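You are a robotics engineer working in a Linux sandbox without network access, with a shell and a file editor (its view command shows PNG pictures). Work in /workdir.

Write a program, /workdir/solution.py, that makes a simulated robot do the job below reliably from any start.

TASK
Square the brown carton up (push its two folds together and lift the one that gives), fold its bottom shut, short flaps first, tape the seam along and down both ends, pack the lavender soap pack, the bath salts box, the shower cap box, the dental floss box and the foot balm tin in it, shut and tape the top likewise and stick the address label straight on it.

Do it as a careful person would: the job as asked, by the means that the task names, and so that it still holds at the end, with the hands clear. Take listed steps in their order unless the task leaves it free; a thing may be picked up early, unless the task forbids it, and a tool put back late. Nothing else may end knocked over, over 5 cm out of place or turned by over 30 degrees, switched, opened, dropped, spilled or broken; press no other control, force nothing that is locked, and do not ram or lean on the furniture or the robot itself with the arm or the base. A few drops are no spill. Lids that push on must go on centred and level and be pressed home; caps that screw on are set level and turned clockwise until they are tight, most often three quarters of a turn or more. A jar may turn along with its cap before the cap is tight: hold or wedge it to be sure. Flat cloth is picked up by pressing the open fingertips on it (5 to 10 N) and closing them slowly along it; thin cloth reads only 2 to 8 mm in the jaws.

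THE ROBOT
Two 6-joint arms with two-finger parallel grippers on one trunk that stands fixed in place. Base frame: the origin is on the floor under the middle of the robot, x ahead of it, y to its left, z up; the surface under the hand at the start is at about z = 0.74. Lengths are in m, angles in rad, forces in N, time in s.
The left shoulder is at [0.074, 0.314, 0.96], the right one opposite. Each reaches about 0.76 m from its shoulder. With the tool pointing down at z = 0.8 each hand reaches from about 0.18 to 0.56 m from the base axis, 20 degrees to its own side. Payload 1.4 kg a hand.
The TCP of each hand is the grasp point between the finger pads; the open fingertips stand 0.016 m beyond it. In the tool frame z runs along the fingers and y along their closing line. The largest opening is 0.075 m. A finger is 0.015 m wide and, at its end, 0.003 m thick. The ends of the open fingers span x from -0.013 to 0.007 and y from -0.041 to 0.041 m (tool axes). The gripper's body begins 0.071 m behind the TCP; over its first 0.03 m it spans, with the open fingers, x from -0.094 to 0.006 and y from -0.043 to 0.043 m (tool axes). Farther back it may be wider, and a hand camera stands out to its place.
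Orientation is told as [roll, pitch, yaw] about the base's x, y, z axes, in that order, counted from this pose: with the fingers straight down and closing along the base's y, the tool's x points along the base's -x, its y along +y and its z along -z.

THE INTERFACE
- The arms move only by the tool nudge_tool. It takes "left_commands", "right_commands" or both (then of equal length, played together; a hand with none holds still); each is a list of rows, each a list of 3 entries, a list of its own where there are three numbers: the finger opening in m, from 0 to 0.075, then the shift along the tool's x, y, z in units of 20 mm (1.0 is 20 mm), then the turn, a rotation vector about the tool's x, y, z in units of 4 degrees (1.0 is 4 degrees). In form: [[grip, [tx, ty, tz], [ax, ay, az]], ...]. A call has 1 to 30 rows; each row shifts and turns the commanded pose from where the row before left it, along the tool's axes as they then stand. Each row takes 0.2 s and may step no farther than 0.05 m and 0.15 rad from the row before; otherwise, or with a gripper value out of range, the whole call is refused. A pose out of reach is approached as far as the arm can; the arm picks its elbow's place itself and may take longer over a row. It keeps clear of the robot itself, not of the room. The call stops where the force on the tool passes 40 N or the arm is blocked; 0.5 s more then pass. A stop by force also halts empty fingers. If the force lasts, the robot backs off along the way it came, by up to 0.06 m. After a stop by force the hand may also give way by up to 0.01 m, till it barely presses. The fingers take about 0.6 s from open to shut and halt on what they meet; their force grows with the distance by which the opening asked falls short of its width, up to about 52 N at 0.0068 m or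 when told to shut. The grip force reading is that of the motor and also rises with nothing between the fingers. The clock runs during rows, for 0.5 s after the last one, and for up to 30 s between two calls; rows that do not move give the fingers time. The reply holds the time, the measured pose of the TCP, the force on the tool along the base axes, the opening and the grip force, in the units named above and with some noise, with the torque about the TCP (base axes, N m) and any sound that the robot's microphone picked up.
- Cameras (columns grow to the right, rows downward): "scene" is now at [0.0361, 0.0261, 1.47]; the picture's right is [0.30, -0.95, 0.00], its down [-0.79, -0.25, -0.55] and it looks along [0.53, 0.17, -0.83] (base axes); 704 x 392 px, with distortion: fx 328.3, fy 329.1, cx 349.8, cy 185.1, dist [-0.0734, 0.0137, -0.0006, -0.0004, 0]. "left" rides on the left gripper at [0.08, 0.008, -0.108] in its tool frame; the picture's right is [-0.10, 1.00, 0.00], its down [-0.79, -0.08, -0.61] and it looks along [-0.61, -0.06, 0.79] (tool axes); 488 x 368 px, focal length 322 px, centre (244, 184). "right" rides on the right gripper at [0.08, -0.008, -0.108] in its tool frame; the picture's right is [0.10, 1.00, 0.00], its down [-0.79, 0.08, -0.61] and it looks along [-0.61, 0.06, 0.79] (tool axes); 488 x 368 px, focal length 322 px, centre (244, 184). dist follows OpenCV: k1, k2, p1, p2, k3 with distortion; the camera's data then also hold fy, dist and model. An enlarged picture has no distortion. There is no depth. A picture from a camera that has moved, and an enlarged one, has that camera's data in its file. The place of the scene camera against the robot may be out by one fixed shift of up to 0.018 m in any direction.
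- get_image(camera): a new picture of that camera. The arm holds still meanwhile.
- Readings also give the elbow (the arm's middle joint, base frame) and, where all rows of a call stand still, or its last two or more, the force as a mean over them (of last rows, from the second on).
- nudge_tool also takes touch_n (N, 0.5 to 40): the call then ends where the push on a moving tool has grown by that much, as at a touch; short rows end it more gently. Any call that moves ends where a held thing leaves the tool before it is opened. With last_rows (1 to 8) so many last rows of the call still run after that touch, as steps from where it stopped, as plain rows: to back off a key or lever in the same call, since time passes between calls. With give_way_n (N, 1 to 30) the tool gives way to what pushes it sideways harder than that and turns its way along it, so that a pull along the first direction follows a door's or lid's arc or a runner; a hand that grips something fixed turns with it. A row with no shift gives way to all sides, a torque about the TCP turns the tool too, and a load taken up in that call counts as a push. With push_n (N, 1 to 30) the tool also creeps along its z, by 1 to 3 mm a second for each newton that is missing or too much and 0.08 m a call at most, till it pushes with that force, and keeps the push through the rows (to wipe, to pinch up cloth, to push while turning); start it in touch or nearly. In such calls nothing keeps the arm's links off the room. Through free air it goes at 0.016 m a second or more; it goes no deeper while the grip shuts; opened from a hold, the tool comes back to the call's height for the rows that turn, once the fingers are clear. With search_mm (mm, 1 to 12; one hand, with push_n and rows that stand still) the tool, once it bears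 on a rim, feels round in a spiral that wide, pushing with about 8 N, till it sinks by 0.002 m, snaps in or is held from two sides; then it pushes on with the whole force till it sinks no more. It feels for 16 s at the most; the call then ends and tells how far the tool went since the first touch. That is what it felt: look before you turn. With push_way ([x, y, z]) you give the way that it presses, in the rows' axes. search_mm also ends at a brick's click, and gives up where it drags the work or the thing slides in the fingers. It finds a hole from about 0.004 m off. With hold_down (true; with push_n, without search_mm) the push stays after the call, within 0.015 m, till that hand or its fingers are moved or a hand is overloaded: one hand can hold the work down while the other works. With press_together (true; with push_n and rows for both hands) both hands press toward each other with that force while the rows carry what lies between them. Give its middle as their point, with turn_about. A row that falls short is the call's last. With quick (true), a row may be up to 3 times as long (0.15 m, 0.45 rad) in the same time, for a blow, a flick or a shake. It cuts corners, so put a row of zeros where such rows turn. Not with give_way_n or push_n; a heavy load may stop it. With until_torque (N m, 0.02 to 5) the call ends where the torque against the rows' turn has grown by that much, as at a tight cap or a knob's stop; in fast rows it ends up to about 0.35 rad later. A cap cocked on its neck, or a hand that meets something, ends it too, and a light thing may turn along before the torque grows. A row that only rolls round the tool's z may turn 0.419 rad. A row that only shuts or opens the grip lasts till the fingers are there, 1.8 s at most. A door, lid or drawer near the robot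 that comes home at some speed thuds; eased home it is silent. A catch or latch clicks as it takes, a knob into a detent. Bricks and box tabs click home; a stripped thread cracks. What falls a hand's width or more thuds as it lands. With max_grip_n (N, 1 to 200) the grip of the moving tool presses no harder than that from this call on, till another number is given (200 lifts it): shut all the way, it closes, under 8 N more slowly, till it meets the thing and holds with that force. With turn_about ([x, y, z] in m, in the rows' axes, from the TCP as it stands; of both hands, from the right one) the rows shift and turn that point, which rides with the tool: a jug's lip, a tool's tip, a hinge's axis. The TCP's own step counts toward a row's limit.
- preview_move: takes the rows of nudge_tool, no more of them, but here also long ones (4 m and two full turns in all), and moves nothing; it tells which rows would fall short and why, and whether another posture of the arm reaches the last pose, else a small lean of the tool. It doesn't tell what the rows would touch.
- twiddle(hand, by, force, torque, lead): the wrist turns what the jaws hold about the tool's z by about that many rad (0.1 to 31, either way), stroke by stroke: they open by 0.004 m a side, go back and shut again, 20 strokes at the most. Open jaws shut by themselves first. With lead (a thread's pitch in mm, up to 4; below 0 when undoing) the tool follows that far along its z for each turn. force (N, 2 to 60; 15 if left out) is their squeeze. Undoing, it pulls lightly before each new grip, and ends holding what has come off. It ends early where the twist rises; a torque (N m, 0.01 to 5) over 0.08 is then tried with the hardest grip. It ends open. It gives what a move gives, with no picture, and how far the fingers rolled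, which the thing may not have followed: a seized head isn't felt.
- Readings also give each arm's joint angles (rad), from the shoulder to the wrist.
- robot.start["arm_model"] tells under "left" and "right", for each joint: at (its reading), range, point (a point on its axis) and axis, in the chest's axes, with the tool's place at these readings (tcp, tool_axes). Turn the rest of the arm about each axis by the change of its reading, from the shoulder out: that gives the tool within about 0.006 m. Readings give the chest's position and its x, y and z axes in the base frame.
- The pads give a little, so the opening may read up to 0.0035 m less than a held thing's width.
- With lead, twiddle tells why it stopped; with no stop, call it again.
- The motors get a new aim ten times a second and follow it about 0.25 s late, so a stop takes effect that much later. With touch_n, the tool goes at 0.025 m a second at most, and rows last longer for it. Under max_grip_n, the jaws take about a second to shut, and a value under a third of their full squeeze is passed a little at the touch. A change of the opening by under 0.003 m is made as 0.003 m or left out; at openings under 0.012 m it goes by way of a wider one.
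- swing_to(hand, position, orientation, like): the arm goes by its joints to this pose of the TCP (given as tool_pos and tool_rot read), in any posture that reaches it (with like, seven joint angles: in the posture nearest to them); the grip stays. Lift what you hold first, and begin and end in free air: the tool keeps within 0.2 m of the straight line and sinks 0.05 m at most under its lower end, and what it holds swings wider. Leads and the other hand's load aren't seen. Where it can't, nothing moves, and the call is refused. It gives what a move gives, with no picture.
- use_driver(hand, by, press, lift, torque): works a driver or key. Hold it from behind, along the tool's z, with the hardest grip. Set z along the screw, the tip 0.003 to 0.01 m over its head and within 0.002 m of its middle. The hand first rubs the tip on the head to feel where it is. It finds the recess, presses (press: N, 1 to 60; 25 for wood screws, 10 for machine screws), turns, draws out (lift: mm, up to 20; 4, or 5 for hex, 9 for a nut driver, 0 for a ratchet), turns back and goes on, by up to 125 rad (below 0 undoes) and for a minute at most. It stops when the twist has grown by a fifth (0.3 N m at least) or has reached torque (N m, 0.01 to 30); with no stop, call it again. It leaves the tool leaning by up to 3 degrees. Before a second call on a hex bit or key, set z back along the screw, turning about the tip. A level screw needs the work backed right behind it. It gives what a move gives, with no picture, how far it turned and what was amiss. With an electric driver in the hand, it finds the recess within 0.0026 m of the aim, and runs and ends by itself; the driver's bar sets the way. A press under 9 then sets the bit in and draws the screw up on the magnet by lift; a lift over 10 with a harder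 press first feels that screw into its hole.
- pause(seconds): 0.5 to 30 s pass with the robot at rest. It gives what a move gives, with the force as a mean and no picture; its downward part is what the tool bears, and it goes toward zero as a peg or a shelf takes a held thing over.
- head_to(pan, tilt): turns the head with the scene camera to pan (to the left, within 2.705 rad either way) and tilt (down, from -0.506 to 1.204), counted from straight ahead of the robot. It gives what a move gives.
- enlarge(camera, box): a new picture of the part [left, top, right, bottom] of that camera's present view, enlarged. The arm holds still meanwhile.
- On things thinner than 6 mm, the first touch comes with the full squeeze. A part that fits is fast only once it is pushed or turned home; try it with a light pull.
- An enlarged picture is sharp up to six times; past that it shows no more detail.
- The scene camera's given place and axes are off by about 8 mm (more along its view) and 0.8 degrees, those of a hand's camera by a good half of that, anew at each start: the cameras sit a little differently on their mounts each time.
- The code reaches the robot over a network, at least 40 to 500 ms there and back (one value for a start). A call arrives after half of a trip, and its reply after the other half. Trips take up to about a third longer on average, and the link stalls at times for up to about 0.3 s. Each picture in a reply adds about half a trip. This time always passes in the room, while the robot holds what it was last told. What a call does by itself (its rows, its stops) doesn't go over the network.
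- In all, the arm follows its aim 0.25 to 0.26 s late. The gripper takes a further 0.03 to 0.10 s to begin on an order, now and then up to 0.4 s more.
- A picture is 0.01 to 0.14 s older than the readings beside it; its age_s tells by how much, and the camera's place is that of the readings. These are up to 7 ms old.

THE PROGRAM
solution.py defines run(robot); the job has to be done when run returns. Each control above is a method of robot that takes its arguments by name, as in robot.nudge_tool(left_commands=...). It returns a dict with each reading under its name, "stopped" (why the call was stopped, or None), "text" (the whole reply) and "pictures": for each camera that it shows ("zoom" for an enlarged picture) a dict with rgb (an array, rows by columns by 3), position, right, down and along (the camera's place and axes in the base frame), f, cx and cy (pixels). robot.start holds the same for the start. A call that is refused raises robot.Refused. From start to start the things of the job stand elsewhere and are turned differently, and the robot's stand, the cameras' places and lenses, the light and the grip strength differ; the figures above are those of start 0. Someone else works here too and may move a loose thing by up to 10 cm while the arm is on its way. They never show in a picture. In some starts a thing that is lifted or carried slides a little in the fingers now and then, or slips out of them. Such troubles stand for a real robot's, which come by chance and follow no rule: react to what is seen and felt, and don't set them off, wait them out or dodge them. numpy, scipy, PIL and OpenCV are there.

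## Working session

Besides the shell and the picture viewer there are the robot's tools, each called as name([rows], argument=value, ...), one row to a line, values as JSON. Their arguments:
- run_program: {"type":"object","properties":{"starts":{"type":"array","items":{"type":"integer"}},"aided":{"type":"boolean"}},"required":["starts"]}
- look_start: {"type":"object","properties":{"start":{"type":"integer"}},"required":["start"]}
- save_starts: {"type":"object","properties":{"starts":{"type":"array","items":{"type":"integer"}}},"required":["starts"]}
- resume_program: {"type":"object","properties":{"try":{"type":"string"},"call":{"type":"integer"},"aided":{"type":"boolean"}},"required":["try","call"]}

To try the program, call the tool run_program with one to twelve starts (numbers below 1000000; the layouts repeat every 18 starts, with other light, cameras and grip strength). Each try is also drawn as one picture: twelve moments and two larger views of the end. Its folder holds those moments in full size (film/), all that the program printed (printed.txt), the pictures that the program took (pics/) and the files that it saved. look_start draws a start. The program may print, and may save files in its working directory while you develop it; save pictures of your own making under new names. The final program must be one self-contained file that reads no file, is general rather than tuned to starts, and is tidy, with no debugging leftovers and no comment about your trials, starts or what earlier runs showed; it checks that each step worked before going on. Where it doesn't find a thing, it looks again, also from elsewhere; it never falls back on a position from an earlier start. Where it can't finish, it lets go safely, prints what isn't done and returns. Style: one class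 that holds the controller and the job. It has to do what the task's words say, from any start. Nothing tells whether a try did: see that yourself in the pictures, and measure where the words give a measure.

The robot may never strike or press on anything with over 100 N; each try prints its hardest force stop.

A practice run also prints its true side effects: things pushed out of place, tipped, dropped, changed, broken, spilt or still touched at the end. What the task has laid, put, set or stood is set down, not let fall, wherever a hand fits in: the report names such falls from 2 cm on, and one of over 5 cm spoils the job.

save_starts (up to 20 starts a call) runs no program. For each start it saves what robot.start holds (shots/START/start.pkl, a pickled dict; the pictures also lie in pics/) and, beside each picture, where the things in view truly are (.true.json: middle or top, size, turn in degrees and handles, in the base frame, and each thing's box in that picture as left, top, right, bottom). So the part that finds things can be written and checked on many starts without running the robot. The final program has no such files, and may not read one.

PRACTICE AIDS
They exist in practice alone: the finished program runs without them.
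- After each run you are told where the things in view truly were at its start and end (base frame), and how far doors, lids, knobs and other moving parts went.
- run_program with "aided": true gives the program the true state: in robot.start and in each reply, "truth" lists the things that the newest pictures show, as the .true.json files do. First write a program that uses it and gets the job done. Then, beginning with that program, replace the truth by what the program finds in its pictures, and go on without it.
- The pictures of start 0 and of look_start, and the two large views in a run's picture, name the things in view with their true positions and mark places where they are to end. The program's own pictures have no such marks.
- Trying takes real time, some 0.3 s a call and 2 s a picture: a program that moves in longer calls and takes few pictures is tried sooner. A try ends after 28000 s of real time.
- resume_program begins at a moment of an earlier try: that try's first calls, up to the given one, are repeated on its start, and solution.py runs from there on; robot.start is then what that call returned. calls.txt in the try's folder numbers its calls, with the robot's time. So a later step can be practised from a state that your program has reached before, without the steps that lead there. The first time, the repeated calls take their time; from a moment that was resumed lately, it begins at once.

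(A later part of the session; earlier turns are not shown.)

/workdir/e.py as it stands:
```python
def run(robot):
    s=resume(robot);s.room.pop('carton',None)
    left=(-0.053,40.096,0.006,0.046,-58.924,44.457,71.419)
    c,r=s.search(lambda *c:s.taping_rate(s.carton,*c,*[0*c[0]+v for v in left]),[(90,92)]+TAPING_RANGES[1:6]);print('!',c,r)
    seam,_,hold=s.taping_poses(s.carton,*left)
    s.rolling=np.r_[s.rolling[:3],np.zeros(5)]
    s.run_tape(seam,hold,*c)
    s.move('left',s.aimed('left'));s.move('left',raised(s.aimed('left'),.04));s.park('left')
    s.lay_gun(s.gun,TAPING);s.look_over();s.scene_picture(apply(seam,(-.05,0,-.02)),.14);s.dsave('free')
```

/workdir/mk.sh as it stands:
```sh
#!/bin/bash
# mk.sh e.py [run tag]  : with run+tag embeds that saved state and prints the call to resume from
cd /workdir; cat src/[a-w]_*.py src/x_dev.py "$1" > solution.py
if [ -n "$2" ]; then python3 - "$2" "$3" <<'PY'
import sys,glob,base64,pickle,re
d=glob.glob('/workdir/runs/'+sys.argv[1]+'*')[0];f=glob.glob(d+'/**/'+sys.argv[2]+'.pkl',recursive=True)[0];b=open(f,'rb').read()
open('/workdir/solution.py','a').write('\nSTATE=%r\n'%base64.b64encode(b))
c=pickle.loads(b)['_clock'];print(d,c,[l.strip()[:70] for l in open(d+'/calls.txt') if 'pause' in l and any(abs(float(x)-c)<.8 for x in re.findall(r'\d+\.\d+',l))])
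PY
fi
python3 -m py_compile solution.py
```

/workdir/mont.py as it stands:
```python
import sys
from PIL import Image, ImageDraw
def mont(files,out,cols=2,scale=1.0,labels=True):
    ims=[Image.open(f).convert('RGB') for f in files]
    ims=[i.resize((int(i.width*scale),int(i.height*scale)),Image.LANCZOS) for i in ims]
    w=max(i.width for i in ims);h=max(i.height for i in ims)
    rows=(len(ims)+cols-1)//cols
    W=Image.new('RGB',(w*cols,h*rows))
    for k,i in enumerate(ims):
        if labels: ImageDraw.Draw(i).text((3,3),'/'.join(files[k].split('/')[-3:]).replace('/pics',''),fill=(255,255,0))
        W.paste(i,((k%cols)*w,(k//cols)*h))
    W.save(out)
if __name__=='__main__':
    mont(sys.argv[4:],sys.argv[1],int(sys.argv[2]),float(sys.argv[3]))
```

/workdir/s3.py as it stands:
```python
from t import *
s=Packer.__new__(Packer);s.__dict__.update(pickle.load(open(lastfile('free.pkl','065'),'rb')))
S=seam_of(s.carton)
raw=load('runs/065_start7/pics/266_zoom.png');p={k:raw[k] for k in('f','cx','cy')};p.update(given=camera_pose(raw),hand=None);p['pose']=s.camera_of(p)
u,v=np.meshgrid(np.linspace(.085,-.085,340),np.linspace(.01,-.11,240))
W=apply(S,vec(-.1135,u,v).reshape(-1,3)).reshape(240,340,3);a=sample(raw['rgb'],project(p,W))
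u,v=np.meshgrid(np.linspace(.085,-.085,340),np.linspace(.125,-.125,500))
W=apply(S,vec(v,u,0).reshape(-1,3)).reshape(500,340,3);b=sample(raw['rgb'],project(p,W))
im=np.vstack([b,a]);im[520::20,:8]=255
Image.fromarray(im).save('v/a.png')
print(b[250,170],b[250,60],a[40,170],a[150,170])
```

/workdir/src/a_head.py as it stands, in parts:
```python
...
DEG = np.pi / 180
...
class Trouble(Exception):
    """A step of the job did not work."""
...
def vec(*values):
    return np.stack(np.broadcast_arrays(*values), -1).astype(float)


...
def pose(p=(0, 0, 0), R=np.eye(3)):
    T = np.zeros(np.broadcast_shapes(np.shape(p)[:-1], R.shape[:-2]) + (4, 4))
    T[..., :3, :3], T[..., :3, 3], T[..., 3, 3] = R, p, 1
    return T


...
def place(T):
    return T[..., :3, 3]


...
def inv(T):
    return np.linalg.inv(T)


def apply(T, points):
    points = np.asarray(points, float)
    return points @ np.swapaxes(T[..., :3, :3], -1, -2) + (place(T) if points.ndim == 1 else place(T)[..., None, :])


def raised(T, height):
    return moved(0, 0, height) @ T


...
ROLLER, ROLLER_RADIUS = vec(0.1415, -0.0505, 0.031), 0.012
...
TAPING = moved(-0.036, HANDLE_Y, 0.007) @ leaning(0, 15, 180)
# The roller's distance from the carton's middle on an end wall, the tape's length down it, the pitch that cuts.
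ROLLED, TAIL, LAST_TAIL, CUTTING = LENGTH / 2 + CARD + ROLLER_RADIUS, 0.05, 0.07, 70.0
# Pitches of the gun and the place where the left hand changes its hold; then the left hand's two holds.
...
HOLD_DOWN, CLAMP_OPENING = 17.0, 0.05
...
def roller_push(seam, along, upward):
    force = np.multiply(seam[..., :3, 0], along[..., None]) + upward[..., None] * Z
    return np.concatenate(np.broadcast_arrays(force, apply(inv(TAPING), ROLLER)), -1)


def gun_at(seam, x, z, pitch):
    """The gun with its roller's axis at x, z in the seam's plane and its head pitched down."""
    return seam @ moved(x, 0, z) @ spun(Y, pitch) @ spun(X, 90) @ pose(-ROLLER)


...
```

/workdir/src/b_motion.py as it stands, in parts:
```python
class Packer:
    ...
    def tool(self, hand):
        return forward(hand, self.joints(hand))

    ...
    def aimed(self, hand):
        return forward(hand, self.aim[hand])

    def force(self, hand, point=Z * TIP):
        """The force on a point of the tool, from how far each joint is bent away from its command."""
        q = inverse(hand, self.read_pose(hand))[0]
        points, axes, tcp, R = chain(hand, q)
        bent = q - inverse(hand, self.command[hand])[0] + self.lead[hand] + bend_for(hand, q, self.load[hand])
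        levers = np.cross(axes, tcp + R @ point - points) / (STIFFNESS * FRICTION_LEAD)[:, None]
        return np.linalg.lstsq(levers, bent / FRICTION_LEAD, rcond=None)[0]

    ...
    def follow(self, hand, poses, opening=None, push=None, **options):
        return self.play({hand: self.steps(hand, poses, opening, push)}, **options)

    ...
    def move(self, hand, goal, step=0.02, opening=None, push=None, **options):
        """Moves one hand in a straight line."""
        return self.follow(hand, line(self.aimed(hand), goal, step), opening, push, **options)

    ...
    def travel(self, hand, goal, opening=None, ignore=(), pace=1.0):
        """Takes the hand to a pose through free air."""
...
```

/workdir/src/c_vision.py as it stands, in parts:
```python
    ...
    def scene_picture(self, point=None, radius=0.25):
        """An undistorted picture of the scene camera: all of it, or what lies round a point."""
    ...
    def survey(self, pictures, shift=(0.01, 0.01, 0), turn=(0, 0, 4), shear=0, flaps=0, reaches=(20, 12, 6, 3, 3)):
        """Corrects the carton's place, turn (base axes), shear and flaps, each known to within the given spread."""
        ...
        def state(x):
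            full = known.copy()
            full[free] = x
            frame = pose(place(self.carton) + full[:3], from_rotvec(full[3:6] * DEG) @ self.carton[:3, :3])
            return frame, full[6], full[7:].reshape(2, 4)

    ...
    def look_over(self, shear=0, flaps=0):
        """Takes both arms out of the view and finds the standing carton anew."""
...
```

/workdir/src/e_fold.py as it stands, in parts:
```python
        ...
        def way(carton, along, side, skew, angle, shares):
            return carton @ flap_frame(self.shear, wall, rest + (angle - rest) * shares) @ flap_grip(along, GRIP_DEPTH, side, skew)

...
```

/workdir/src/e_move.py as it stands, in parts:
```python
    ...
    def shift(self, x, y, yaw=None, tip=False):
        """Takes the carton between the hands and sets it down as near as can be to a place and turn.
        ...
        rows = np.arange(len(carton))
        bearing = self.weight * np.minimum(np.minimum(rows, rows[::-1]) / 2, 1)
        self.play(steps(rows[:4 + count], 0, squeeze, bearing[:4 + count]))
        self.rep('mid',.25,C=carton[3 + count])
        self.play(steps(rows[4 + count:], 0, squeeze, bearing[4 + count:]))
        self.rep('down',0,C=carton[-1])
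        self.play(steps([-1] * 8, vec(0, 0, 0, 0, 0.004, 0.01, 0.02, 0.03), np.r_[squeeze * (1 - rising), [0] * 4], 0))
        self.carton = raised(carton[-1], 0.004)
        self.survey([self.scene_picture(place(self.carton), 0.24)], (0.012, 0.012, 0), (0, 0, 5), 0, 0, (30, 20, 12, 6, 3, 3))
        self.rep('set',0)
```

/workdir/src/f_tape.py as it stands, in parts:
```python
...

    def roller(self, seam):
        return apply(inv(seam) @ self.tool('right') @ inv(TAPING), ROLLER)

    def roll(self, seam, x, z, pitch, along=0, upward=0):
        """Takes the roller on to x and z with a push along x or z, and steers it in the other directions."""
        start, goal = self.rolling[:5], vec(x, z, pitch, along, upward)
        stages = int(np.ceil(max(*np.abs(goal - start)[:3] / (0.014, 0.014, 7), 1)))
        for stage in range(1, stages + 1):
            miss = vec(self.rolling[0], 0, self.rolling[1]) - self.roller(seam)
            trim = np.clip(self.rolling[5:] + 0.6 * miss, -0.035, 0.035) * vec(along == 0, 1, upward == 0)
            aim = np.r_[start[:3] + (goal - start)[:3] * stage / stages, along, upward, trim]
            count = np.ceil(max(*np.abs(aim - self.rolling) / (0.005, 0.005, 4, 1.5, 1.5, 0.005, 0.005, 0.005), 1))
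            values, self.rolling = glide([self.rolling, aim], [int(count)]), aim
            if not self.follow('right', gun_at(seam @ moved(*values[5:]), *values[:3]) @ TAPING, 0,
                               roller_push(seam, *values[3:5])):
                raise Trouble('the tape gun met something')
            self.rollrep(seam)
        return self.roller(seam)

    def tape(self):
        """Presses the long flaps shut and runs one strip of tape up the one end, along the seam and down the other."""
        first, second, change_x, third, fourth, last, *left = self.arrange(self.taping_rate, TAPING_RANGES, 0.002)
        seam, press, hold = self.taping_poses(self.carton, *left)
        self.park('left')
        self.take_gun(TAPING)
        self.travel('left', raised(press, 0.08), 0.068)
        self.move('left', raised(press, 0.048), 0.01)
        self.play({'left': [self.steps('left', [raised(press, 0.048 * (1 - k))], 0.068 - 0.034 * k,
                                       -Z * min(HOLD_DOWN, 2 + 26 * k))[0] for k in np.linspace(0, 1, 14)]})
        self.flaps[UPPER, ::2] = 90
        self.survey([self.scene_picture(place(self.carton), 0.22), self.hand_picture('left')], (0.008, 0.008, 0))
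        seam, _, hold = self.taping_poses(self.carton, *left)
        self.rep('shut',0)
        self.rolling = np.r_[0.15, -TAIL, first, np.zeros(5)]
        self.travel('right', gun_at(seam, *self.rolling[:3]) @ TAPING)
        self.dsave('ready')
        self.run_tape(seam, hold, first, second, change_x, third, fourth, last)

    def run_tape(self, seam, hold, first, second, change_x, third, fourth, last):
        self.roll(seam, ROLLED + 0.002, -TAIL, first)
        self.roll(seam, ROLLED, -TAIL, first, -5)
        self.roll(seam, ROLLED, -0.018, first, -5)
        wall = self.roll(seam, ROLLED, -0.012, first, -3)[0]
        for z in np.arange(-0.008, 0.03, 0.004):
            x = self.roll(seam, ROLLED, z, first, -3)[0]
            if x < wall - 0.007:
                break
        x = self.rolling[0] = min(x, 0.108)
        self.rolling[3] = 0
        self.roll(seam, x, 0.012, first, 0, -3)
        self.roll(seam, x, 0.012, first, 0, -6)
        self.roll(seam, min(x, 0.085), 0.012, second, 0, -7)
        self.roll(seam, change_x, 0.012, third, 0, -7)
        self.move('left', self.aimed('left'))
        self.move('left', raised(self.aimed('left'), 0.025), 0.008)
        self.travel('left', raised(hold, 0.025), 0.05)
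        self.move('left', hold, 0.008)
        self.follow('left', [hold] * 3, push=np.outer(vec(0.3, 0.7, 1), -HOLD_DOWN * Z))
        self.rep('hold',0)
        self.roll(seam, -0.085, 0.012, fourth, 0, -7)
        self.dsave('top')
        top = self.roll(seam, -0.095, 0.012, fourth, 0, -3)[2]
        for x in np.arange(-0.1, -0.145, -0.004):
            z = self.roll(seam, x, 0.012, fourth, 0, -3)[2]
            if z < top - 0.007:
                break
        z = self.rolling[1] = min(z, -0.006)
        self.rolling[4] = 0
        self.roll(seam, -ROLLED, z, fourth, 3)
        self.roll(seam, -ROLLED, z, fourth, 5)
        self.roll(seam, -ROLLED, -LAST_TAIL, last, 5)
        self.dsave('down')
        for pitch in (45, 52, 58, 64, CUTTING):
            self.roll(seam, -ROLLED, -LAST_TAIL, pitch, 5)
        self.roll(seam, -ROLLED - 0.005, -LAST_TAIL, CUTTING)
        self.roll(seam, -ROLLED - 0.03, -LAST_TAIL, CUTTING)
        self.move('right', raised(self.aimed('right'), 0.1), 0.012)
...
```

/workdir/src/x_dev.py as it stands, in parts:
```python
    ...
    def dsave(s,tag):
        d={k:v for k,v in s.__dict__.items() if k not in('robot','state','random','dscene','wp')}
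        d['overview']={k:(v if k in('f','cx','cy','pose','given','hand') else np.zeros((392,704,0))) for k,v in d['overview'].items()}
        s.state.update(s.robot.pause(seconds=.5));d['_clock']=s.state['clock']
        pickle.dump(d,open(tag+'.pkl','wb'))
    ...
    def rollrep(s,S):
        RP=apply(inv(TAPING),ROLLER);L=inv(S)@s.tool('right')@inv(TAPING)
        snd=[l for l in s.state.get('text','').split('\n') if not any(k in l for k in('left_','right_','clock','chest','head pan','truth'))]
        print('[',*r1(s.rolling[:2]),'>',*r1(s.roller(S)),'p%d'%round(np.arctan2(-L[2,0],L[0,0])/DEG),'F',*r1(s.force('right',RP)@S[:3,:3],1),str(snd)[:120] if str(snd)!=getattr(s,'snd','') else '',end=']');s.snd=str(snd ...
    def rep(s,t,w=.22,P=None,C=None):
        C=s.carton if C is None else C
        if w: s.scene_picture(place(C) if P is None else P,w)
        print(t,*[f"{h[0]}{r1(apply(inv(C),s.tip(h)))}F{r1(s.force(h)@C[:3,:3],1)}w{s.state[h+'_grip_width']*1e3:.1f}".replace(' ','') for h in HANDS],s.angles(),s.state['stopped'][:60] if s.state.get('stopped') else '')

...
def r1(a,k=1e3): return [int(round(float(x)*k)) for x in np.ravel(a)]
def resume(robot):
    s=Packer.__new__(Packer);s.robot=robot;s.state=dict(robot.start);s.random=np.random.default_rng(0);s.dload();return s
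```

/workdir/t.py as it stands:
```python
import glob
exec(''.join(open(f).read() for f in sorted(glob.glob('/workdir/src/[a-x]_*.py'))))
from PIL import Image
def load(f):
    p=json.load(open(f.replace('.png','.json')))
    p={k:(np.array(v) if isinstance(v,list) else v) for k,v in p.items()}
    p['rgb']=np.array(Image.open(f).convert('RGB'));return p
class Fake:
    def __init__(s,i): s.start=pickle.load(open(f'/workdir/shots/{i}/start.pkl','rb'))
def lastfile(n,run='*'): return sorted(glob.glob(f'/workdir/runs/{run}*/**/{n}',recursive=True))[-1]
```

resume_program(try="064_start7", call=151, aided=true)

```text
start 7: the program ran to its end; ended at 469 s after 69 calls; force stops 0; side effects: none; picture: runs/066_start7/film.png
truly, at the start (base frame, m): brown carton middle [0.426, 0.039, 0.742], turned -92.0 degrees; lavender soap pack middle [0.353, 0.226, 0.754], turned 92.0 degrees; brown carton inside top [0.381, 0.041, 0.818], turned -92.0 degrees; bath salts box middle [0.33, 0.336, 0.759], turned 92.0 degrees; shower cap box middle [0.433, 0.288, 0.751], turned -112.0 degrees; dental floss box middle [0.385, 0.445, 0.75], turned 28.0 degrees; foot balm tin middle [0.248, 0.269, 0.752], turned 164.0 degrees; address label middle [0.635, -0.202, 0.815], turned -69.0 degrees; blue tape gun middle [0.433, -0.408, 0.769], turned -7.0 degrees; brown carton left bottom flap middle [0.342, 0.078, 0.748], turned to 0.0 degrees (shut 90.0, open 0.0); brown carton right bottom flap middle [0.333, -0.142, 0.744], turned to -0.0 degrees (shut 90.0, open 0.0); brown carton left wall middle [0.427, 0.074, 0.748], turned to 2.0 degrees (shut 90.0, open 0.0); brown carton front bottom flap middle [0.337, 0.043, 0.742], turned to 0.0 degrees (shut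 90.0, open 0.0); brown carton right wall middle [0.418, -0.146, 0.744], turned to 2.0 degrees (shut 90.0, open 0.0); brown carton back bottom flap middle [0.331, -0.107, 0.751], turned to 0.0 degrees (shut 90.0, open 0.0); brown carton back wall middle [0.419, -0.111, 0.751], turned to 178.0 degrees (shut 90.0, open 0.0)
truly, at the end (base frame, m): brown carton middle [0.479, -0.046, 0.866], turned 153.0 degrees; lavender soap pack middle [0.353, 0.226, 0.754], turned 92.0 degrees; brown carton inside top [0.444, -0.114, 0.911], turned 153.0 degrees; bath salts box middle [0.33, 0.336, 0.759], turned 92.0 degrees; shower cap box middle [0.433, 0.288, 0.751], turned -112.0 degrees; dental floss box middle [0.385, 0.445, 0.75], turned 28.0 degrees; foot balm tin middle [0.248, 0.269, 0.752], turned 164.0 degrees; address label middle [0.635, -0.202, 0.815], turned -69.0 degrees; blue tape gun middle [0.368, -0.425, 0.769], turned 32.0 degrees; brown carton back wall middle [0.406, -0.181, 0.866], turned to 92.0 degrees (shut 90.0, open 0.0); wall lamp plug middle [0.498, 0.612, 1.122], turned -90.0 degrees; brown carton back bottom flap middle [0.423, -0.147, 0.917], turned to 90.2 degrees (shut 90.0, open 0.0); brown carton back top flap middle [0.406, -0.18, 0.778], turned to 1.9 degrees (shut 90.0, open 0.0); brown carton right bottom flap middle [0.376, -0.081, 0.913], turned to 90.0 degrees (shut 90.0, open 0.0); brown carton left bottom flap middle [0.509, -0.145, 0.913], turned to 90.0 degrees (shut 90.0, open 0.0); brown carton right wall middle [0.342, -0.063, 0.866], turned to 88.0 degrees (shut 90.0, open 0.0)
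truly, parts that move: brown carton left bottom flap turns from 90 (shut) to 0 (open) degrees: 0 at the start, 0 to 90.2 on the way, 90 at the end; brown carton right bottom flap turns from 90 (shut) to 0 (open) degrees: -0 at the start, -0 to 90.2 on the way, 90 at the end; brown carton left wall turns from 90 (shut) to 0 (open) degrees: 2 at the start, 2 to 2 on the way, 2 at the end; brown carton front bottom flap turns from 90 (shut) to 0 (open) degrees: 0 at the start, 0 to 90.3 on the way, 90.3 at the end; brown carton right wall turns from 90 (shut) to 0 (open) degrees: 2 at the start, 2 to 88.7 on the way, 88 at the end; brown carton back bottom flap turns from 90 (shut) to 0 (open) degrees: 0 at the start, 0 to 90.3 on the way, 90.2 at the end; brown carton back wall turns from 90 (shut) to 0 (open) degrees: 178 at the start, 91.3 to 178 on the way, 92 at the end; brown carton back top flap turns from 90 (shut) to 0 (open) degrees: 1.4 at the start, 1.3 to 2 on the way, 1.9 at the end
6 ["right joints allow a turn about the tool's z of: [2.618, -1.571]", 'heard: rip']][ -34 12 > -41 4 3 p60 F 1 1 5 ["right joints allow a turn about the tool's z of: [2.618, -1.396]"]][ -47 12 > -47 2 3 p54 F 3 3 2 ][ -59 12 > -61 -1 4 p49 F 1 0 5 ["right joints allow a turn about the tool's z of: [2.793, -1.396]", 'heard: rip']][ -72 12 > -70 0 4 p43 F 2 1 5 ["right joints allow a turn about the tool's z of: [2.793, -1.222]", 'heard: rip']][ -85 12 > -84 0 4 p38 F 3 2 4 ["right joints allow a turn about the tool's z of: [2.793, -1.222]"]][ -95 12 > -95 4 6 p38 F 4 4 -1 ["right joints allow a turn about the tool's z of: [2.793, -1.222]", 'heard: rip']][ -100 12 > -103 2 5 p38 F 4 4 -1 ["right joints allow a turn about the tool's z of: [2.793, -1.222]"]][ -104 12 > -106 1 5 p38 F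 4 4 -1 ][ -108 12 > -115 0 -2 p40 F 2 3 -2 ][ -117 -6 > -111 4 -1 p37 F -1 2 -1 ["right joints allow a turn about the tool's z of: [2.967, -1.047]"]]!cmdgap [116, 488, 7] roll 1369
[ -126 -6 > -114 -1 -3 p37 F 0 2 -1 ["right joints allow a turn about the tool's z of: [2.793, -1.047]"]][ -126 -6 > -111 -2 -2 p36 F -1 2 -1 ["right joints allow a turn about the tool's z of: [2.967, -1.047]"]][ -126 -19 > -110 9 -1 p35 F -2 2 2 ][ -126 -32 > -108 14 -1 p34 F -3 1 6 ]!cmdgap [120, 257, 8] roll 1369
[ -126 -44 > -116 -16 -76 p36 F -3 1 0 ["right joints allow a turn about the tool's z of: [2.967, -1.047]", 'heard: rip']][ -126 -57 > -116 -11 -77 p36 F -1 3 -3 ["right joints allow a turn about the tool's z of: [2.967, -1.047]"]][ -126 -70 > -116 -5 -78 p36 F -1 3 -3 ][ -126 -70 > -116 -3 -74 p44 F -3 0 -1 ["right joints allow a turn about the tool's z of: [2.793, -1.222]"]][ -126 -70 > -117 1 -70 p51 F -2 2 -3 ["right joints allow a turn about the tool's z of: [2.793, -1.222]", 'heard: snap']][ -126 -70 > -119 10 -62 p57 F -3 2 -1 ["right joints allow a turn about the tool's z of: [2.618, -1.396]"]][ -126 -70 > -122 16 -56 p63 F -4 2 0 ][ -126 -70 > -124 19 -51 p68 F -5 0 2 ["right joints allow a turn about the tool's z of: [2.443, -1.571]"]][ -130 -70 > -139 11 -64 p70 F -1 3 0 ][ -143 -70 > -145 5 -69 p70 F 0 6 -2 ][ -156 -70 > -159 -13 -83 p71 F -1 3 -2 ]cut l[-6,-43,61]F[1,0,17]w48.6 r[182,4,225]F[1,-1,-1]w21.9 BBF=90.2 FBF=90.3 FTF=-8.1 LBF=90 LTF=-0.8 RBF=90 RTF=0.9 RW=88 
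!survey [437, -112, 866] [154, 87] [90, 93, 90, 93, 0, 0, 0, 0] [93] front [473, -45, 866]
seen l[404,-394,131]F[0,0,-3]w49.9 r[29,358,133]F[0,0,1]w60.0 BBF=90.2 BTF=1.9 C[479,-46,866]y153t90 LBF=90 RBF=90 RW=88
```

```bash
cd /workdir && sed -e 's/\["right joints[^"]*",\? \?//g' -e "s/'heard: //g" runs/066_start7/printed.txt | head -c 1500; f=$(ls runs/066_start7/pics/*zoom.png | tail -1); sed -i -e "s/'065'/sys.argv[1]/" -e "s#raw=load('runs/065_start7/pics/266_zoom.png')#raw=load(lastfile('*zoom.png',sys.argv[1]))#" s3.py; python3 s3.py 066
python3 - <<'EOF'
p='/workdir/src/x_dev.py';s=open(p).read()
a=s.index("        snd=[l for");b=s.index("s.snd=str(snd)",a)+len("s.snd=str(snd)")
s=s[:a]+"""        print('[',*r1(s.rolling[:2]),'>',*r1(s.roller(S)),'p%d'%round(np.arctan2(-L[2,0],L[0,0])/DEG),'F',*r1(s.force('right',RP)@S[:3,:3],1),s.state.get('text','').partition('heard:')[2].split('\\n')[0],end=']')"""+s[b:]
open(p,'w').write(s)
EOF
```

```text
! [92.     90.0997  0.0428 90.     38.     38.    ] -0.00021300734123230313
[ 139 -53 > 136 -1 -60 p93 F 0 0 0 ]][ 128 -50 > 127 -1 -52 p93 F 0 0 -1 ][ 126 -50 > 122 -1 -51 p94 F 5 0 -1 rip']][ 126 -39 > 122 -2 -38 p94 F 5 -1 -1 ][ 126 -29 > 122 -2 -29 p94 F 5 -1 -1 ]][ 126 -18 > 122 0 -17 p93 F 5 -1 -1 rip']][ 126 -12 > 124 0 -13 p93 F 3 -1 -1 ]][ 126 -8 > 118 1 -3 p94 F 2 -2 0 ][ 126 -4 > 115 4 0 p94 F 2 -1 0 ][ 108 4 > 125 -3 -10 p91 F 1 -1 1 ]][ 108 12 > 123 -3 -7 p90 F 2 -1 1 ][ 108 12 > 124 -6 -15 p88 F 3 -1 2 ][ 96 12 > 124 -9 -22 p85 F 4 -1 2 ]][ 85 12 > 123 -8 -21 p83 F 5 -2 2 ][ 74 12 > 123 -4 -19 p81 F 6 -2 1 ][ 64 12 > 122 -1 -17 p79 F 7 -1 1 ]][ 53 12 > 122 0 -15 p78 F 7 -1 1 ][ 43 12 > 29 23 3 p87 F 2 1 4 rip']]hold l[-5,-51,62]F[2,-2,19]w48.7 r[-54,-47,233]F[-2,0,5]w21.9 BBF=90.3 FBF=90.3 FTF=-1.9 LBF=90.2 RBF=90.1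 RTF=0.9 RW=87.9 
[ 30 12 > 21 8 3 p84 F 1 0 6 ]][ 17 12 > 20 -1 3 p78 F 2 0 6 snap, rip']][ 4 12 > -2 -6 3 p74 F 1 -1 7 rip']][ -8 12 > -10 -5 3 p69 F 1 -2 7 ]][ -21 12 > -34 4 3 p64 F 1 0 6 rip']][ -34 12 > -41 4 3 p60 F 1 1 5 ]][ -47 12 > -47 2 3 p54 F 3 3 2 ][ -59 12 > -61 -1 4 p49 F 1 0 5 rip']][ -72 12 > -70 0 4 p43 F 2 1 5 rip']][ -85 12 > -84 0 4 p38 F 3 2 4 ]][ -95 12 > -95 4 6 p38 F 4 4 -1 rip']][ -100 12 > -103 2 5 p38 F 4 4 -1 ]][ -104 12 > -106 1 5 p38 F 4 4 -1 ][ -108 12 > -115 0 -2 p40 F 2 3 -2 ][ -117 -6 > -111 4 -1 p37 F -1 2 -1 ]]!cmdgap [116, 488, 7] roll 1369
[ -126 -6 > -114 -1 -3 p37 F 0 2 -1 ]][ -126 -6 > -111 -2 -2 p36 F -1 2 -[168 110  42] [170 142 106] [150 101  45] [133 111  84]
```

View /workdir/v/a.png

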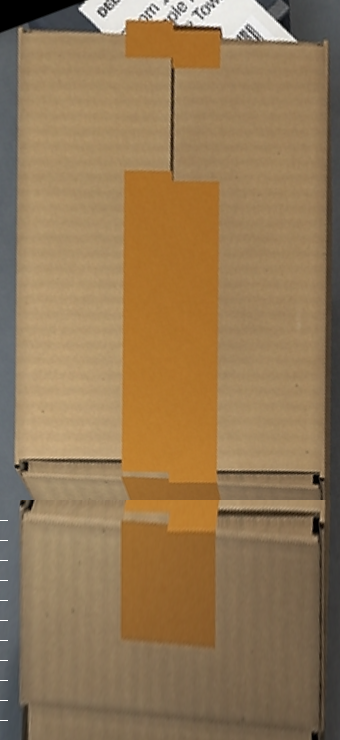

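```bash
cd /workdir
python3 - <<'EOF'
p='/workdir/src/f_tape.py';s=open(p).read()
a=s.index("    def roller(self");b=s.index("    def tape(self)")
s=s[:a]+'''    def roller(self, seam):
        return apply(inv(seam) @ self.tool('right') @ inv(TAPING), ROLLER)

    def roll(self, seam, point, pitch, push, steered):
        """Takes the roller on to a point in the seam's frame with a push. It is steered across the seam and one more way."""
        start, goal = self.rolling[:7], np.r_[point, push, pitch]
        stages = int(np.ceil(max(*np.abs(goal - start) / np.r_[[0.012] * 3, [1.5] * 3, 7], 1)))
        steered = Y + np.abs(steered)
        for stage in range(1, stages + 1):
            miss = self.rolling[:3] - self.roller(seam)
            trim = self.rolling[7:] * (0.75 + 0.25 * steered) + 0.6 * steered * np.clip(miss, -0.012, 0.012)
            aim = np.r_[start + (goal - start) * stage / stages, np.clip(trim, -0.04, 0.04)]
            values, self.rolling = np.linspace(self.rolling, aim, 4)[1:], aim
            poses = gun_at(seam @ pose(values[:, :3] + values[:, 7:]), 0, 0, values[:, 6]) @ TAPING
            if not self.follow('right', poses, 0, roller_push(seam, values[:, 3], values[:, 5])):
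                raise Trouble('the tape gun met something')
            self.rollrep(seam)

    def round_corner(self, seam, corner, way, inward):
        """Rolls gently along one face till the roller has gone round its end, and gives the roller's place then."""
        pitch, level = self.rolling[6], self.roller(seam) @ inward
        for _ in range(18):
            sunk = self.roller(seam) @ inward - level
            if sunk > 0.018:
                rest = corner + ROLLER_RADIUS * way + inward * ((self.roller(seam) - corner) @ inward)
                self.rolling[7:] += self.rolling[:3] - rest
                self.rolling[:3] = rest
                return rest
            step = 0.004 * way if sunk < 0.005 else 0.002 * way + 0.004 * inward
            self.roll(seam, self.rolling[:3] + step, pitch, 3 * inward - 1.2 * way * (sunk > 0.011), way * (sunk < 0.005))
        raise Trouble('the tape gun does not get round the corner')

'''+s[b:]
s=s.replace("""        self.rolling = np.r_[0.15, -TAIL, first, np.zeros(5)]
        self.travel('right', gun_at(seam, *self.rolling[:3]) @ TAPING)
""","""        self.travel('right', gun_at(seam, 0.15, -TAIL, first) @ TAPING)
""")
a=s.index("    def run_tape(self")
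s=s[:a]+'''    def run_tape(self, seam, hold, first, second, change_x, third, fourth, last):
        corner, top = (ROLLED - ROLLER_RADIUS) * X, ROLLER_RADIUS * Z
        self.rolling = np.r_[0.15, 0, -TAIL, 0, 0, 0, first, 0, 0, 0]
        self.roll(seam, (ROLLED + 0.002, 0, -TAIL), first, 0 * X, X + Z)
        self.roll(seam, (ROLLED, 0, -TAIL), first, -5 * X, Z)
        self.roll(seam, (ROLLED, 0, -0.026), first, -5 * X, Z)
        self.roll(seam, (ROLLED, 0, -0.016), first, -3 * X, Z)
        point = self.round_corner(seam, corner, Z, -X)
        self.roll(seam, point - 0.016 * X, second, -6 * Z, X)
        self.roll(seam, top + change_x * X, third, -6 * Z, X)
        self.move('left', self.aimed('left'))
        self.move('left', raised(self.aimed('left'), 0.025), 0.008)
        self.travel('left', raised(hold, 0.025), 0.05)
        self.move('left', hold, 0.008)
        self.follow('left', [hold] * 3, push=np.outer(vec(0.3, 0.7, 1), -HOLD_DOWN * Z))
        self.rep('hold',0)
        self.roll(seam, top - 0.08 * X, fourth, -6 * Z, X)
        self.roll(seam, top - 0.094 * X, fourth, -3 * Z, X)
        point = self.round_corner(seam, -corner, -X, -Z)
        self.roll(seam, point - 0.012 * Z, fourth, 5 * X, Z)
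        end = vec(-ROLLED, 0, -LAST_TAIL)
        self.roll(seam, end, last, 5 * X, Z)
        for pitch in np.arange(last + 6, CUTTING, 5):
            self.roll(seam, end, pitch, 5 * X, Z)
            if 'snap' in self.state['text']:
                break
        self.roll(seam, end, pitch, 0 * X, Z)
        self.roll(seam, end - 0.024 * X, pitch, 0 * X, Z)
        self.move('right', raised(self.aimed('right'), 0.1), 0.012)
        self.rep('cut',0)
'''
open(p,'w').write(s)
p='/workdir/src/x_dev.py';s=open(p).read()
s=s.replace("print('[',*r1(s.rolling[:2]),'>',*r1(s.roller(S)),'p%d'%round(np.arctan2(-L[2,0],L[0,0])/DEG),'F',*r1(s.force('right',RP)@S[:3,:3],1),","print('[',*r1(s.roller(S)),'t',*r1(s.rolling[7:]),")
open(p,'w').write(s)
p='/workdir/src/a_head.py';s=open(p).read()
s=s.replace("ROLLER_RADIUS, 0.05, 0.07, 70.0","ROLLER_RADIUS, 0.05, 0.066, 66.0")
open(p,'w').write(s)
EOF
sed -i '/s.rolling=np.r_/d' e.py; ./mk.sh e.py 064 ready && python3 dry.py 7 | cut -c1-400
```

```text
/workdir/runs/064_start7 371.9 ['151 371.9 s pause']
t 0 -5 -16 ][ 88 0 8 t 0 -5 -15 ][ 87 0 12 t 0 -5 -15 ][ 88 0 16 t 0 -5 -15 ][ 87 0 20 t 0 -5 -15 ][ 87 0 24 t 0 -5 -15 ][ 87 0 28 t 0 -5 -15 ][ 87 0 32 t 0 -5 -15 ][ 86 1 36 t 0 -5 -16 ][ 87 -1 40 t 0 -5 -16 ][ 85 1 44 t 0 -5 -16 ][ 87 -1 48 t 0 -5 -16 ][ 85 1 52 t 0 -5 -16 ][ 87 -1 56 t 0 -6 -16 ]
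 "/workdir/solution.py", line 1501, in run
    s.run_tape(seam,hold,*c)
    ~~~~~~~~~~^^^^^^^^^^^^^^ "/workdir/solution.py", line 1413, in run_tape
    point = self.round_corner(seam, corner, Z, -X) "/workdir/solution.py", line 1386, in round_corner
    raise Trouble('the tape gun does not get round the corner')
<run_path>.Trouble: the tape gun does not get round the corner
```

```bash
cd /workdir && sed -i 's/^d=Dry()/Packer.round_corner=lambda s,seam,c,w,i:c+.012*w+.006*i\nPacker.rollrep=lambda *a:0\nd=Dry()/' dry.py && python3 dry.py 7 | cut -c1-200
```

```text
dry ok 68 calls
! [92.     90.0997  0.0428 90.     38.     38.    ] -0.00021300734123230313
```

resume_program(try="064_start7", call=151, aided=true)

```text
start 7: the program ran to its end; ended at 478 s after 76 calls; force stops 0; side effects: none; picture: runs/067_start7/film.png
truly, at the start (base frame, m): brown carton middle [0.426, 0.039, 0.742], turned -92.0 degrees; lavender soap pack middle [0.353, 0.226, 0.754], turned 92.0 degrees; brown carton inside top [0.381, 0.041, 0.818], turned -92.0 degrees; bath salts box middle [0.33, 0.336, 0.759], turned 92.0 degrees; shower cap box middle [0.433, 0.288, 0.751], turned -112.0 degrees; dental floss box middle [0.385, 0.445, 0.75], turned 28.0 degrees; foot balm tin middle [0.248, 0.269, 0.752], turned 164.0 degrees; address label middle [0.635, -0.202, 0.815], turned -69.0 degrees; blue tape gun middle [0.433, -0.408, 0.769], turned -7.0 degrees; brown carton left bottom flap middle [0.342, 0.078, 0.748], turned to 0.0 degrees (shut 90.0, open 0.0); brown carton right bottom flap middle [0.333, -0.142, 0.744], turned to -0.0 degrees (shut 90.0, open 0.0); brown carton left wall middle [0.427, 0.074, 0.748], turned to 2.0 degrees (shut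 90.0, open 0.0); brown carton front bottom flap middle [0.337, 0.043, 0.742], turned to 0.0 degrees (shut 90.0, open 0.0); brown carton right wall middle [0.418, -0.146, 0.744], turned to 2.0 degrees (shut 90.0, open 0.0); brown carton back bottom flap middle [0.331, -0.107, 0.751], turned to 0.0 degrees (shut 90.0, open 0.0); brown carton back wall middle [0.419, -0.111, 0.751], turned to 178.0 degrees (shut 90.0, open 0.0)
truly, at the end (base frame, m): brown carton middle [0.481, -0.036, 0.866], turned 153.0 degrees; lavender soap pack middle [0.353, 0.226, 0.754], turned 92.0 degrees; brown carton inside top [0.446, -0.104, 0.911], turned 153.0 degrees; bath salts box middle [0.33, 0.336, 0.759], turned 92.0 degrees; shower cap box middle [0.433, 0.288, 0.751], turned -112.0 degrees; dental floss box middle [0.385, 0.445, 0.75], turned 28.0 degrees; foot balm tin middle [0.248, 0.269, 0.752], turned 164.0 degrees; address label middle [0.635, -0.202, 0.815], turned -69.0 degrees; blue tape gun middle [0.363, -0.421, 0.769], turned 32.0 degrees; wall lamp plug middle [0.498, 0.612, 1.122], turned -90.0 degrees; brown carton back wall middle [0.406, -0.17, 0.866], turned to 92.1 degrees (shut 90.0, open 0.0); brown carton back bottom flap middle [0.424, -0.136, 0.917], turned to 90.2 degrees (shut 90.0, open 0.0); brown carton back top flap middle [0.406, -0.169, 0.778], turned to 1.5 degrees (shut 90.0, open 0.0); brown carton right bottom flap middle [0.378, -0.07, 0.913], turned to 90.0 degrees (shut 90.0, open 0.0); brown carton left bottom flap middle [0.51, -0.136, 0.913], turned to 90.0 degrees (shut 90.0, open 0.0); brown carton right wall middle [0.344, -0.051, 0.866], turned to 87.9 degrees (shut 90.0, open 0.0)
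truly, parts that move: brown carton left bottom flap turns from 90 (shut) to 0 (open) degrees: 0 at the start, 0 to 90 on the way, 90 at the end; brown carton right bottom flap turns from 90 (shut) to 0 (open) degrees: -0 at the start, -0 to 90.2 on the way, 90 at the end; brown carton left wall turns from 90 (shut) to 0 (open) degrees: 2 at the start, 2 to 87.9 on the way, 87.9 at the end; brown carton front bottom flap turns from 90 (shut) to 0 (open) degrees: 0 at the start, 0 to 90.3 on the way, 90.3 at the end; brown carton right wall turns from 90 (shut) to 0 (open) degrees: 2 at the start, 2 to 87.9 on the way, 87.9 at the end; brown carton back bottom flap turns from 90 (shut) to 0 (open) degrees: 0 at the start, 0 to 90.3 on the way, 90.2 at the end; brown carton back wall turns from 90 (shut) to 0 (open) degrees: 178 at the start, 92.1 to 178 on the way, 92.1 at the end; brown carton right top flap turns from 90 (shut) to 0 (open) degrees: 0.9 at the start, 0.9 to 0.9 on the way, 0.9 at the end
! [92.     90.0997  0.0428 90.     38.     38.    ] -0.00021300734123230313
[ 136 -2 -57 t 0 1 5 ][ 127 -1 -51 t 2 2 9 ][ 126 0 -50 t 1 3 9 ][ 125 0 -50 t 1 3 9 ][ 123 0 -51 t 1 3 9  rip][ 122 0 -50 t 1 3 10 ][ 122 0 -42 t 0 2 10  rip][ 121 0 -33 t 0 2 10 ][ 121 -2 -26 t 0 2 9  rip][ 123 -2 -22 t 0 3 9 ][ 123 -1 -15 t 0 5 10 ][ 122 1 -8 t 0 5 9 ][ 117 4 -3 t 0 5 6 ][ 117 2 -3 t 0 2 5 ][ 118 1 -3 t 0 1 4 ][ 115 3 2 t 0 0 3  rip][ 75 2 4 t 0 -1 2  rip][ 73 0 3 t 35 -2 -8 ][ 72 -3 3 t 34 -2 -6 ][ 72 -3 3 t 31 -1 -4 ][ 72 -3 2 t 25 1 -3 ][ 68 -1 3 t 18 3 -2 ][ 57 0 3 t 11 3 -2  rip]hold l[-5,-46,61]F[2,-1,20]w48.5 r[-91,-27,231]F[0,1,4]w21.9 BBF=90.3 BTF=3.3 C[481,-37,866]y152t90 FBF=90.3 LW=87.9 RBF=90.2 RTF=0.9 RW=87.9 
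[ 37 -1 3 t 4 3 -1  rip][ 23 -1 3 t 0 3 -1 ][ 15 -6 3 t -1 4 -1  rip][ 5 -6 3 t -5 7 -1 ][ -9 -6 3 t -9 11 0  rip][ -33 6 3 t -11 15 0  rip][ -42 3 4 t -6 11 0 ][ -48 2 3 t -2 9 0  rip][ -58 0 4 t -1 8 0 ][ -68 0 4 t -1 8 0  rip][ -79 0 4 t -1 8 0 ][ -86 2 5 t -2 8 0  rip][ -94 4 6 t -2 6 0 ][ -102 2 5 t -2 4 0 ][ -103 1 5 t 0 3 0 ][ -113 -1 -2 t 0 3 0 ][ -118 -2 -15 t 0 4 0 ][ -118 -5 -20 t 13 5 23 ][ -116 -6 -19 t 10 8 24 ][ -116 -2 -17 t 7 11 23 ][ -114 3 -16 t 6 12 19  rip][ -115 3 -29 t 4 10 12  rip][ -115 0 -44 t 3 9 7 ][ -115 -1 -54 t 2 8 5  rip][ -115 -1 -65 t 2 9 4 ][ -117 2 -66 t 1 10 3 ][ -117 2 -65 t 1 8 3 ][ -119 2 -64 t 1 7 3  snap][ -119 2 -64 t 1 6 2 ][ -120 1 -65 t 0 5 1 ][ -120 0 -66 t 0 4 1 ][ -124 0 -67 t 0 4 1 ][ -138 -2 -71 t 0 3 1 ][ -149 -2 -72 t 0 5 4 ]cut l[-5,-47,61]F[2,-1,20]w48.5 r[226,-28,247]F[-1,-5,-2]w21.9 BBF=90.2 BTF=1.9 C[481,-36,866]y153t90 FBF=90.3 LW=87.9 RBF=90 RTF=0.9 RW=87.9 
!survey [438, -102, 866] [153, 87] [90, 93, 90, 93, 0, 0, 0, 0] [93] front [476, -35, 866]
seen l[407,-377,132]F[0,0,-3]w49.9 r[21,367,133]F[0,0,0]w60.0 BBF=90.2 BTF=1.5 C[481,-36,866]y153t90 FBF=90.3 LBF=90 RBF=90 RW=87.9
```

```bash
cd /workdir && python3 s3.py 067
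```

```text
[171 112  42] [176 147 108] [156 107  48] [134 113  84]
```

View /workdir/v/a.png

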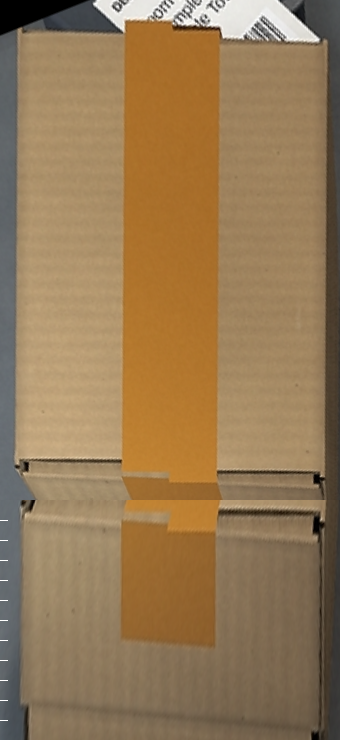

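```bash
cd /workdir
python3 - <<'EOF'
p='/workdir/src/f_tape.py';s=open(p).read()
s=s.replace("trim = self.rolling[7:] * (0.75 + 0.25 * steered) + 0.6","trim = self.rolling[7:] * np.where(steered + (np.abs(push) < 2), 1, 0.75) + 0.6")
s=s.replace("0.002 * way + 0.004 * inward\n","0.002 * way + 0.003 * inward\n").replace("3 * inward - 1.2 * way","2.4 * inward - 1.2 * way").replace("(ROLLED, 0, -0.016), first, -3 * X","(ROLLED, 0, -0.016), first, -2.4 * X").replace("fourth, -3 * Z, X","fourth, -2.4 * Z, X").replace("for _ in range(18):","for _ in range(22):")
open(p,'w').write(s)
p='/workdir/src/a_head.py';s=open(p).read()
s=s.replace("ROLLER_RADIUS, 0.05, 0.066, 66.0","ROLLER_RADIUS, 0.05, 0.057, 66.0")
open(p,'w').write(s)
p='/workdir/src/e_move.py';s=open(p).read()
a=s.index("        self.survey([self.scene_picture(place(self.carton), 0.24)], (0.012, 0.012, 0), (0, 0, 5), 0, 0")
s=s[:a]+"        self.look_over()\n"
open(p,'w').write(s)
EOF
cat > e.py <<'EOF'
def run(robot):
    s=resume(robot)
    s.shift(.4,-.07,tip=True);s.dsave('half')
    s.shift(.4,-.07,tip=True);s.dsave('upright')
EOF
./mk.sh e.py 067 free && time python3 dry.py 7
```

```text
/workdir/runs/067_start7 477.8 ['227 477.8 s pause']
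dry ok 16 calls
!shift [10, 8, 7, -17] 0 90 [451, -121, 24, 367, -98] [10, 28] [-142, -144, 56, 50, -20, 31]
!shift [10] 0 90 [391, -90, 65, 401, -68] [5, 23] [250, -201, -4, 70, -25, 61]
real	0m12.385s
user	0m12.514s
sys	0m0.056s
```

resume_program(try="067_start7", call=227, aided=true)

```text
start 7: the program crashed; ended at 520 s after 10 calls; force stops 0; side effects: none; picture: runs/068_start7/film.png
truly, at the start (base frame, m): brown carton middle [0.426, 0.039, 0.742], turned -92.0 degrees; lavender soap pack middle [0.353, 0.226, 0.754], turned 92.0 degrees; brown carton inside top [0.381, 0.041, 0.818], turned -92.0 degrees; bath salts box middle [0.33, 0.336, 0.759], turned 92.0 degrees; shower cap box middle [0.433, 0.288, 0.751], turned -112.0 degrees; dental floss box middle [0.385, 0.445, 0.75], turned 28.0 degrees; foot balm tin middle [0.248, 0.269, 0.752], turned 164.0 degrees; address label middle [0.635, -0.202, 0.815], turned -69.0 degrees; blue tape gun middle [0.433, -0.408, 0.769], turned -7.0 degrees; brown carton left bottom flap middle [0.342, 0.078, 0.748], turned to 0.0 degrees (shut 90.0, open 0.0); brown carton right bottom flap middle [0.333, -0.142, 0.744], turned to -0.0 degrees (shut 90.0, open 0.0); brown carton left wall middle [0.427, 0.074, 0.748], turned to 2.0 degrees (shut 90.0, open 0.0); brown carton front bottom flap middle [0.337, 0.043, 0.742], turned to 0.0 degrees (shut 90.0, open 0.0); brown carton right wall middle [0.418, -0.146, 0.744], turned to 2.0 degrees (shut 90.0, open 0.0); brown carton back bottom flap middle [0.331, -0.107, 0.751], turned to 0.0 degrees (shut 90.0, open 0.0); brown carton back wall middle [0.419, -0.111, 0.751], turned to 178.0 degrees (shut 90.0, open 0.0)
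truly, at the end (base frame, m): brown carton middle [0.408, -0.048, 0.866], turned 170.0 degrees; lavender soap pack middle [0.353, 0.226, 0.754], turned 92.0 degrees; brown carton inside top [0.394, -0.124, 0.911], turned 170.0 degrees; bath salts box middle [0.33, 0.336, 0.759], turned 92.0 degrees; shower cap box middle [0.433, 0.288, 0.751], turned -112.0 degrees; dental floss box middle [0.385, 0.445, 0.75], turned 28.0 degrees; foot balm tin middle [0.248, 0.269, 0.752], turned 164.0 degrees; address label middle [0.635, -0.202, 0.815], turned -69.0 degrees; blue tape gun middle [0.363, -0.421, 0.769], turned 32.0 degrees; brown carton back wall middle [0.375, -0.198, 0.866], turned to 92.1 degrees (shut 90.0, open 0.0); brown carton back bottom flap middle [0.382, -0.161, 0.917], turned to 90.2 degrees (shut 90.0, open 0.0); wall lamp plug middle [0.498, 0.612, 1.122], turned -90.0 degrees; brown carton right bottom flap middle [0.319, -0.111, 0.913], turned to 90.0 degrees (shut 90.0, open 0.0); brown carton back top flap middle [0.375, -0.197, 0.778], turned to 1.4 degrees (shut 90.0, open 0.0); brown carton right wall middle [0.281, -0.103, 0.866], turned to 87.9 degrees (shut 90.0, open 0.0); brown carton left bottom flap middle [0.464, -0.135, 0.913], turned to 90.0 degrees (shut 90.0, open 0.0)
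truly, parts that move: brown carton left bottom flap turns from 90 (shut) to 0 (open) degrees: 0 at the start, 0 to 90 on the way, 90 at the end; brown carton right bottom flap turns from 90 (shut) to 0 (open) degrees: -0 at the start, -0 to 90.2 on the way, 90 at the end; brown carton left wall turns from 90 (shut) to 0 (open) degrees: 2 at the start, 2 to 87.9 on the way, 87.9 at the end; brown carton front bottom flap turns from 90 (shut) to 0 (open) degrees: 0 at the start, 0 to 90.3 on the way, 90.3 at the end; brown carton right wall turns from 90 (shut) to 0 (open) degrees: 2 at the start, 2 to 87.9 on the way, 87.9 at the end; brown carton back bottom flap turns from 90 (shut) to 0 (open) degrees: 0 at the start, 0 to 90.3 on the way, 90.2 at the end; brown carton back wall turns from 90 (shut) to 0 (open) degrees: 178 at the start, 92.1 to 178 on the way, 92.1 at the end; brown carton right top flap turns from 90 (shut) to 0 (open) degrees: 0.9 at the start, 0.9 to 2.6 on the way, 1.2 at the end
!shift [10, 8, 7, -17] 0 90 [451, -121, 24, 367, -98] [10, 28] [-142, -144, 56, 50, -20, 31]
clamp l[9,-85,-3]F[0,-8,0]w49.9 r[15,79,-1]F[0,8,1]w49.9 BBF=90.2 BTF=1 C[483,-33,866]y153t90 FBF=90.3 LW=87.9 RBF=90 RTF=0.9 RW=87.9 
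mid l[22,-77,-5]F[2,-7,-2]w50.0 r[5,72,6]F[-1,6,1]w49.9 BBF=90.2 BTF=0.9 C[478,-53,874]y164t75 FBF=90.3 LW=87.9 RBF=90 RTF=0.9 RW=87.9 
down l[-47,-82,-18]F[-10,-17,-1]w52.0 r[2,82,3]F[-5,15,5]w49.9 BBF=90.2 BTF=2.7 C[423,-26,875]y169t76 FBF=90.3 FTF=11 LW=87.9 RBF=90 RTF=1.8 RW=87.9 
!survey [325, -110, 857] [174, 87] [90, 93, 90, 93, 0, 0, 0, 0] [51] front [333, -33, 860]
seen l[-142,-519,132]F[1,0,0]w49.9 r[-144,316,41]F[-2,0,0]w49.9 BBF=90.2 BTF=1.4 C[408,-48,866]y170t90 FBF=90.3 LBF=90 RBF=90 RW=87.9 
Traceback (most recent call last):
  File "solution.py", line 1497, in run
    s.shift(.4,-.07,tip=True);s.dsave('half')
    ~~~~~~~^^^^^^^^^^^^^^^^^^
  File "solution.py", line 1293, in shift
    self.look_over()
    ~~~~~~~~~~~~~~^^
  File "solution.py", line 873, in look_over
    raise Trouble('the carton is not where it should be')
<run_path>.Trouble: the carton is not where it should be
```

```bash
cd /workdir && ls runs/068_start7/film; python3 mont.py v/a.png 3 0.72 $(ls runs/068_start7/film/*.png | sed -n '4,8p') $(ls runs/068_start7/pics/*zoom.png | head -1)
```

```text
00_371s.png
01_391s.png
02_391s.png
03_412s.png
04_412s.png
05_435s.png
06_435s.png
07_458s.png
08_458s.png
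09_495s.png
10_495s.png
11_520s.png
```

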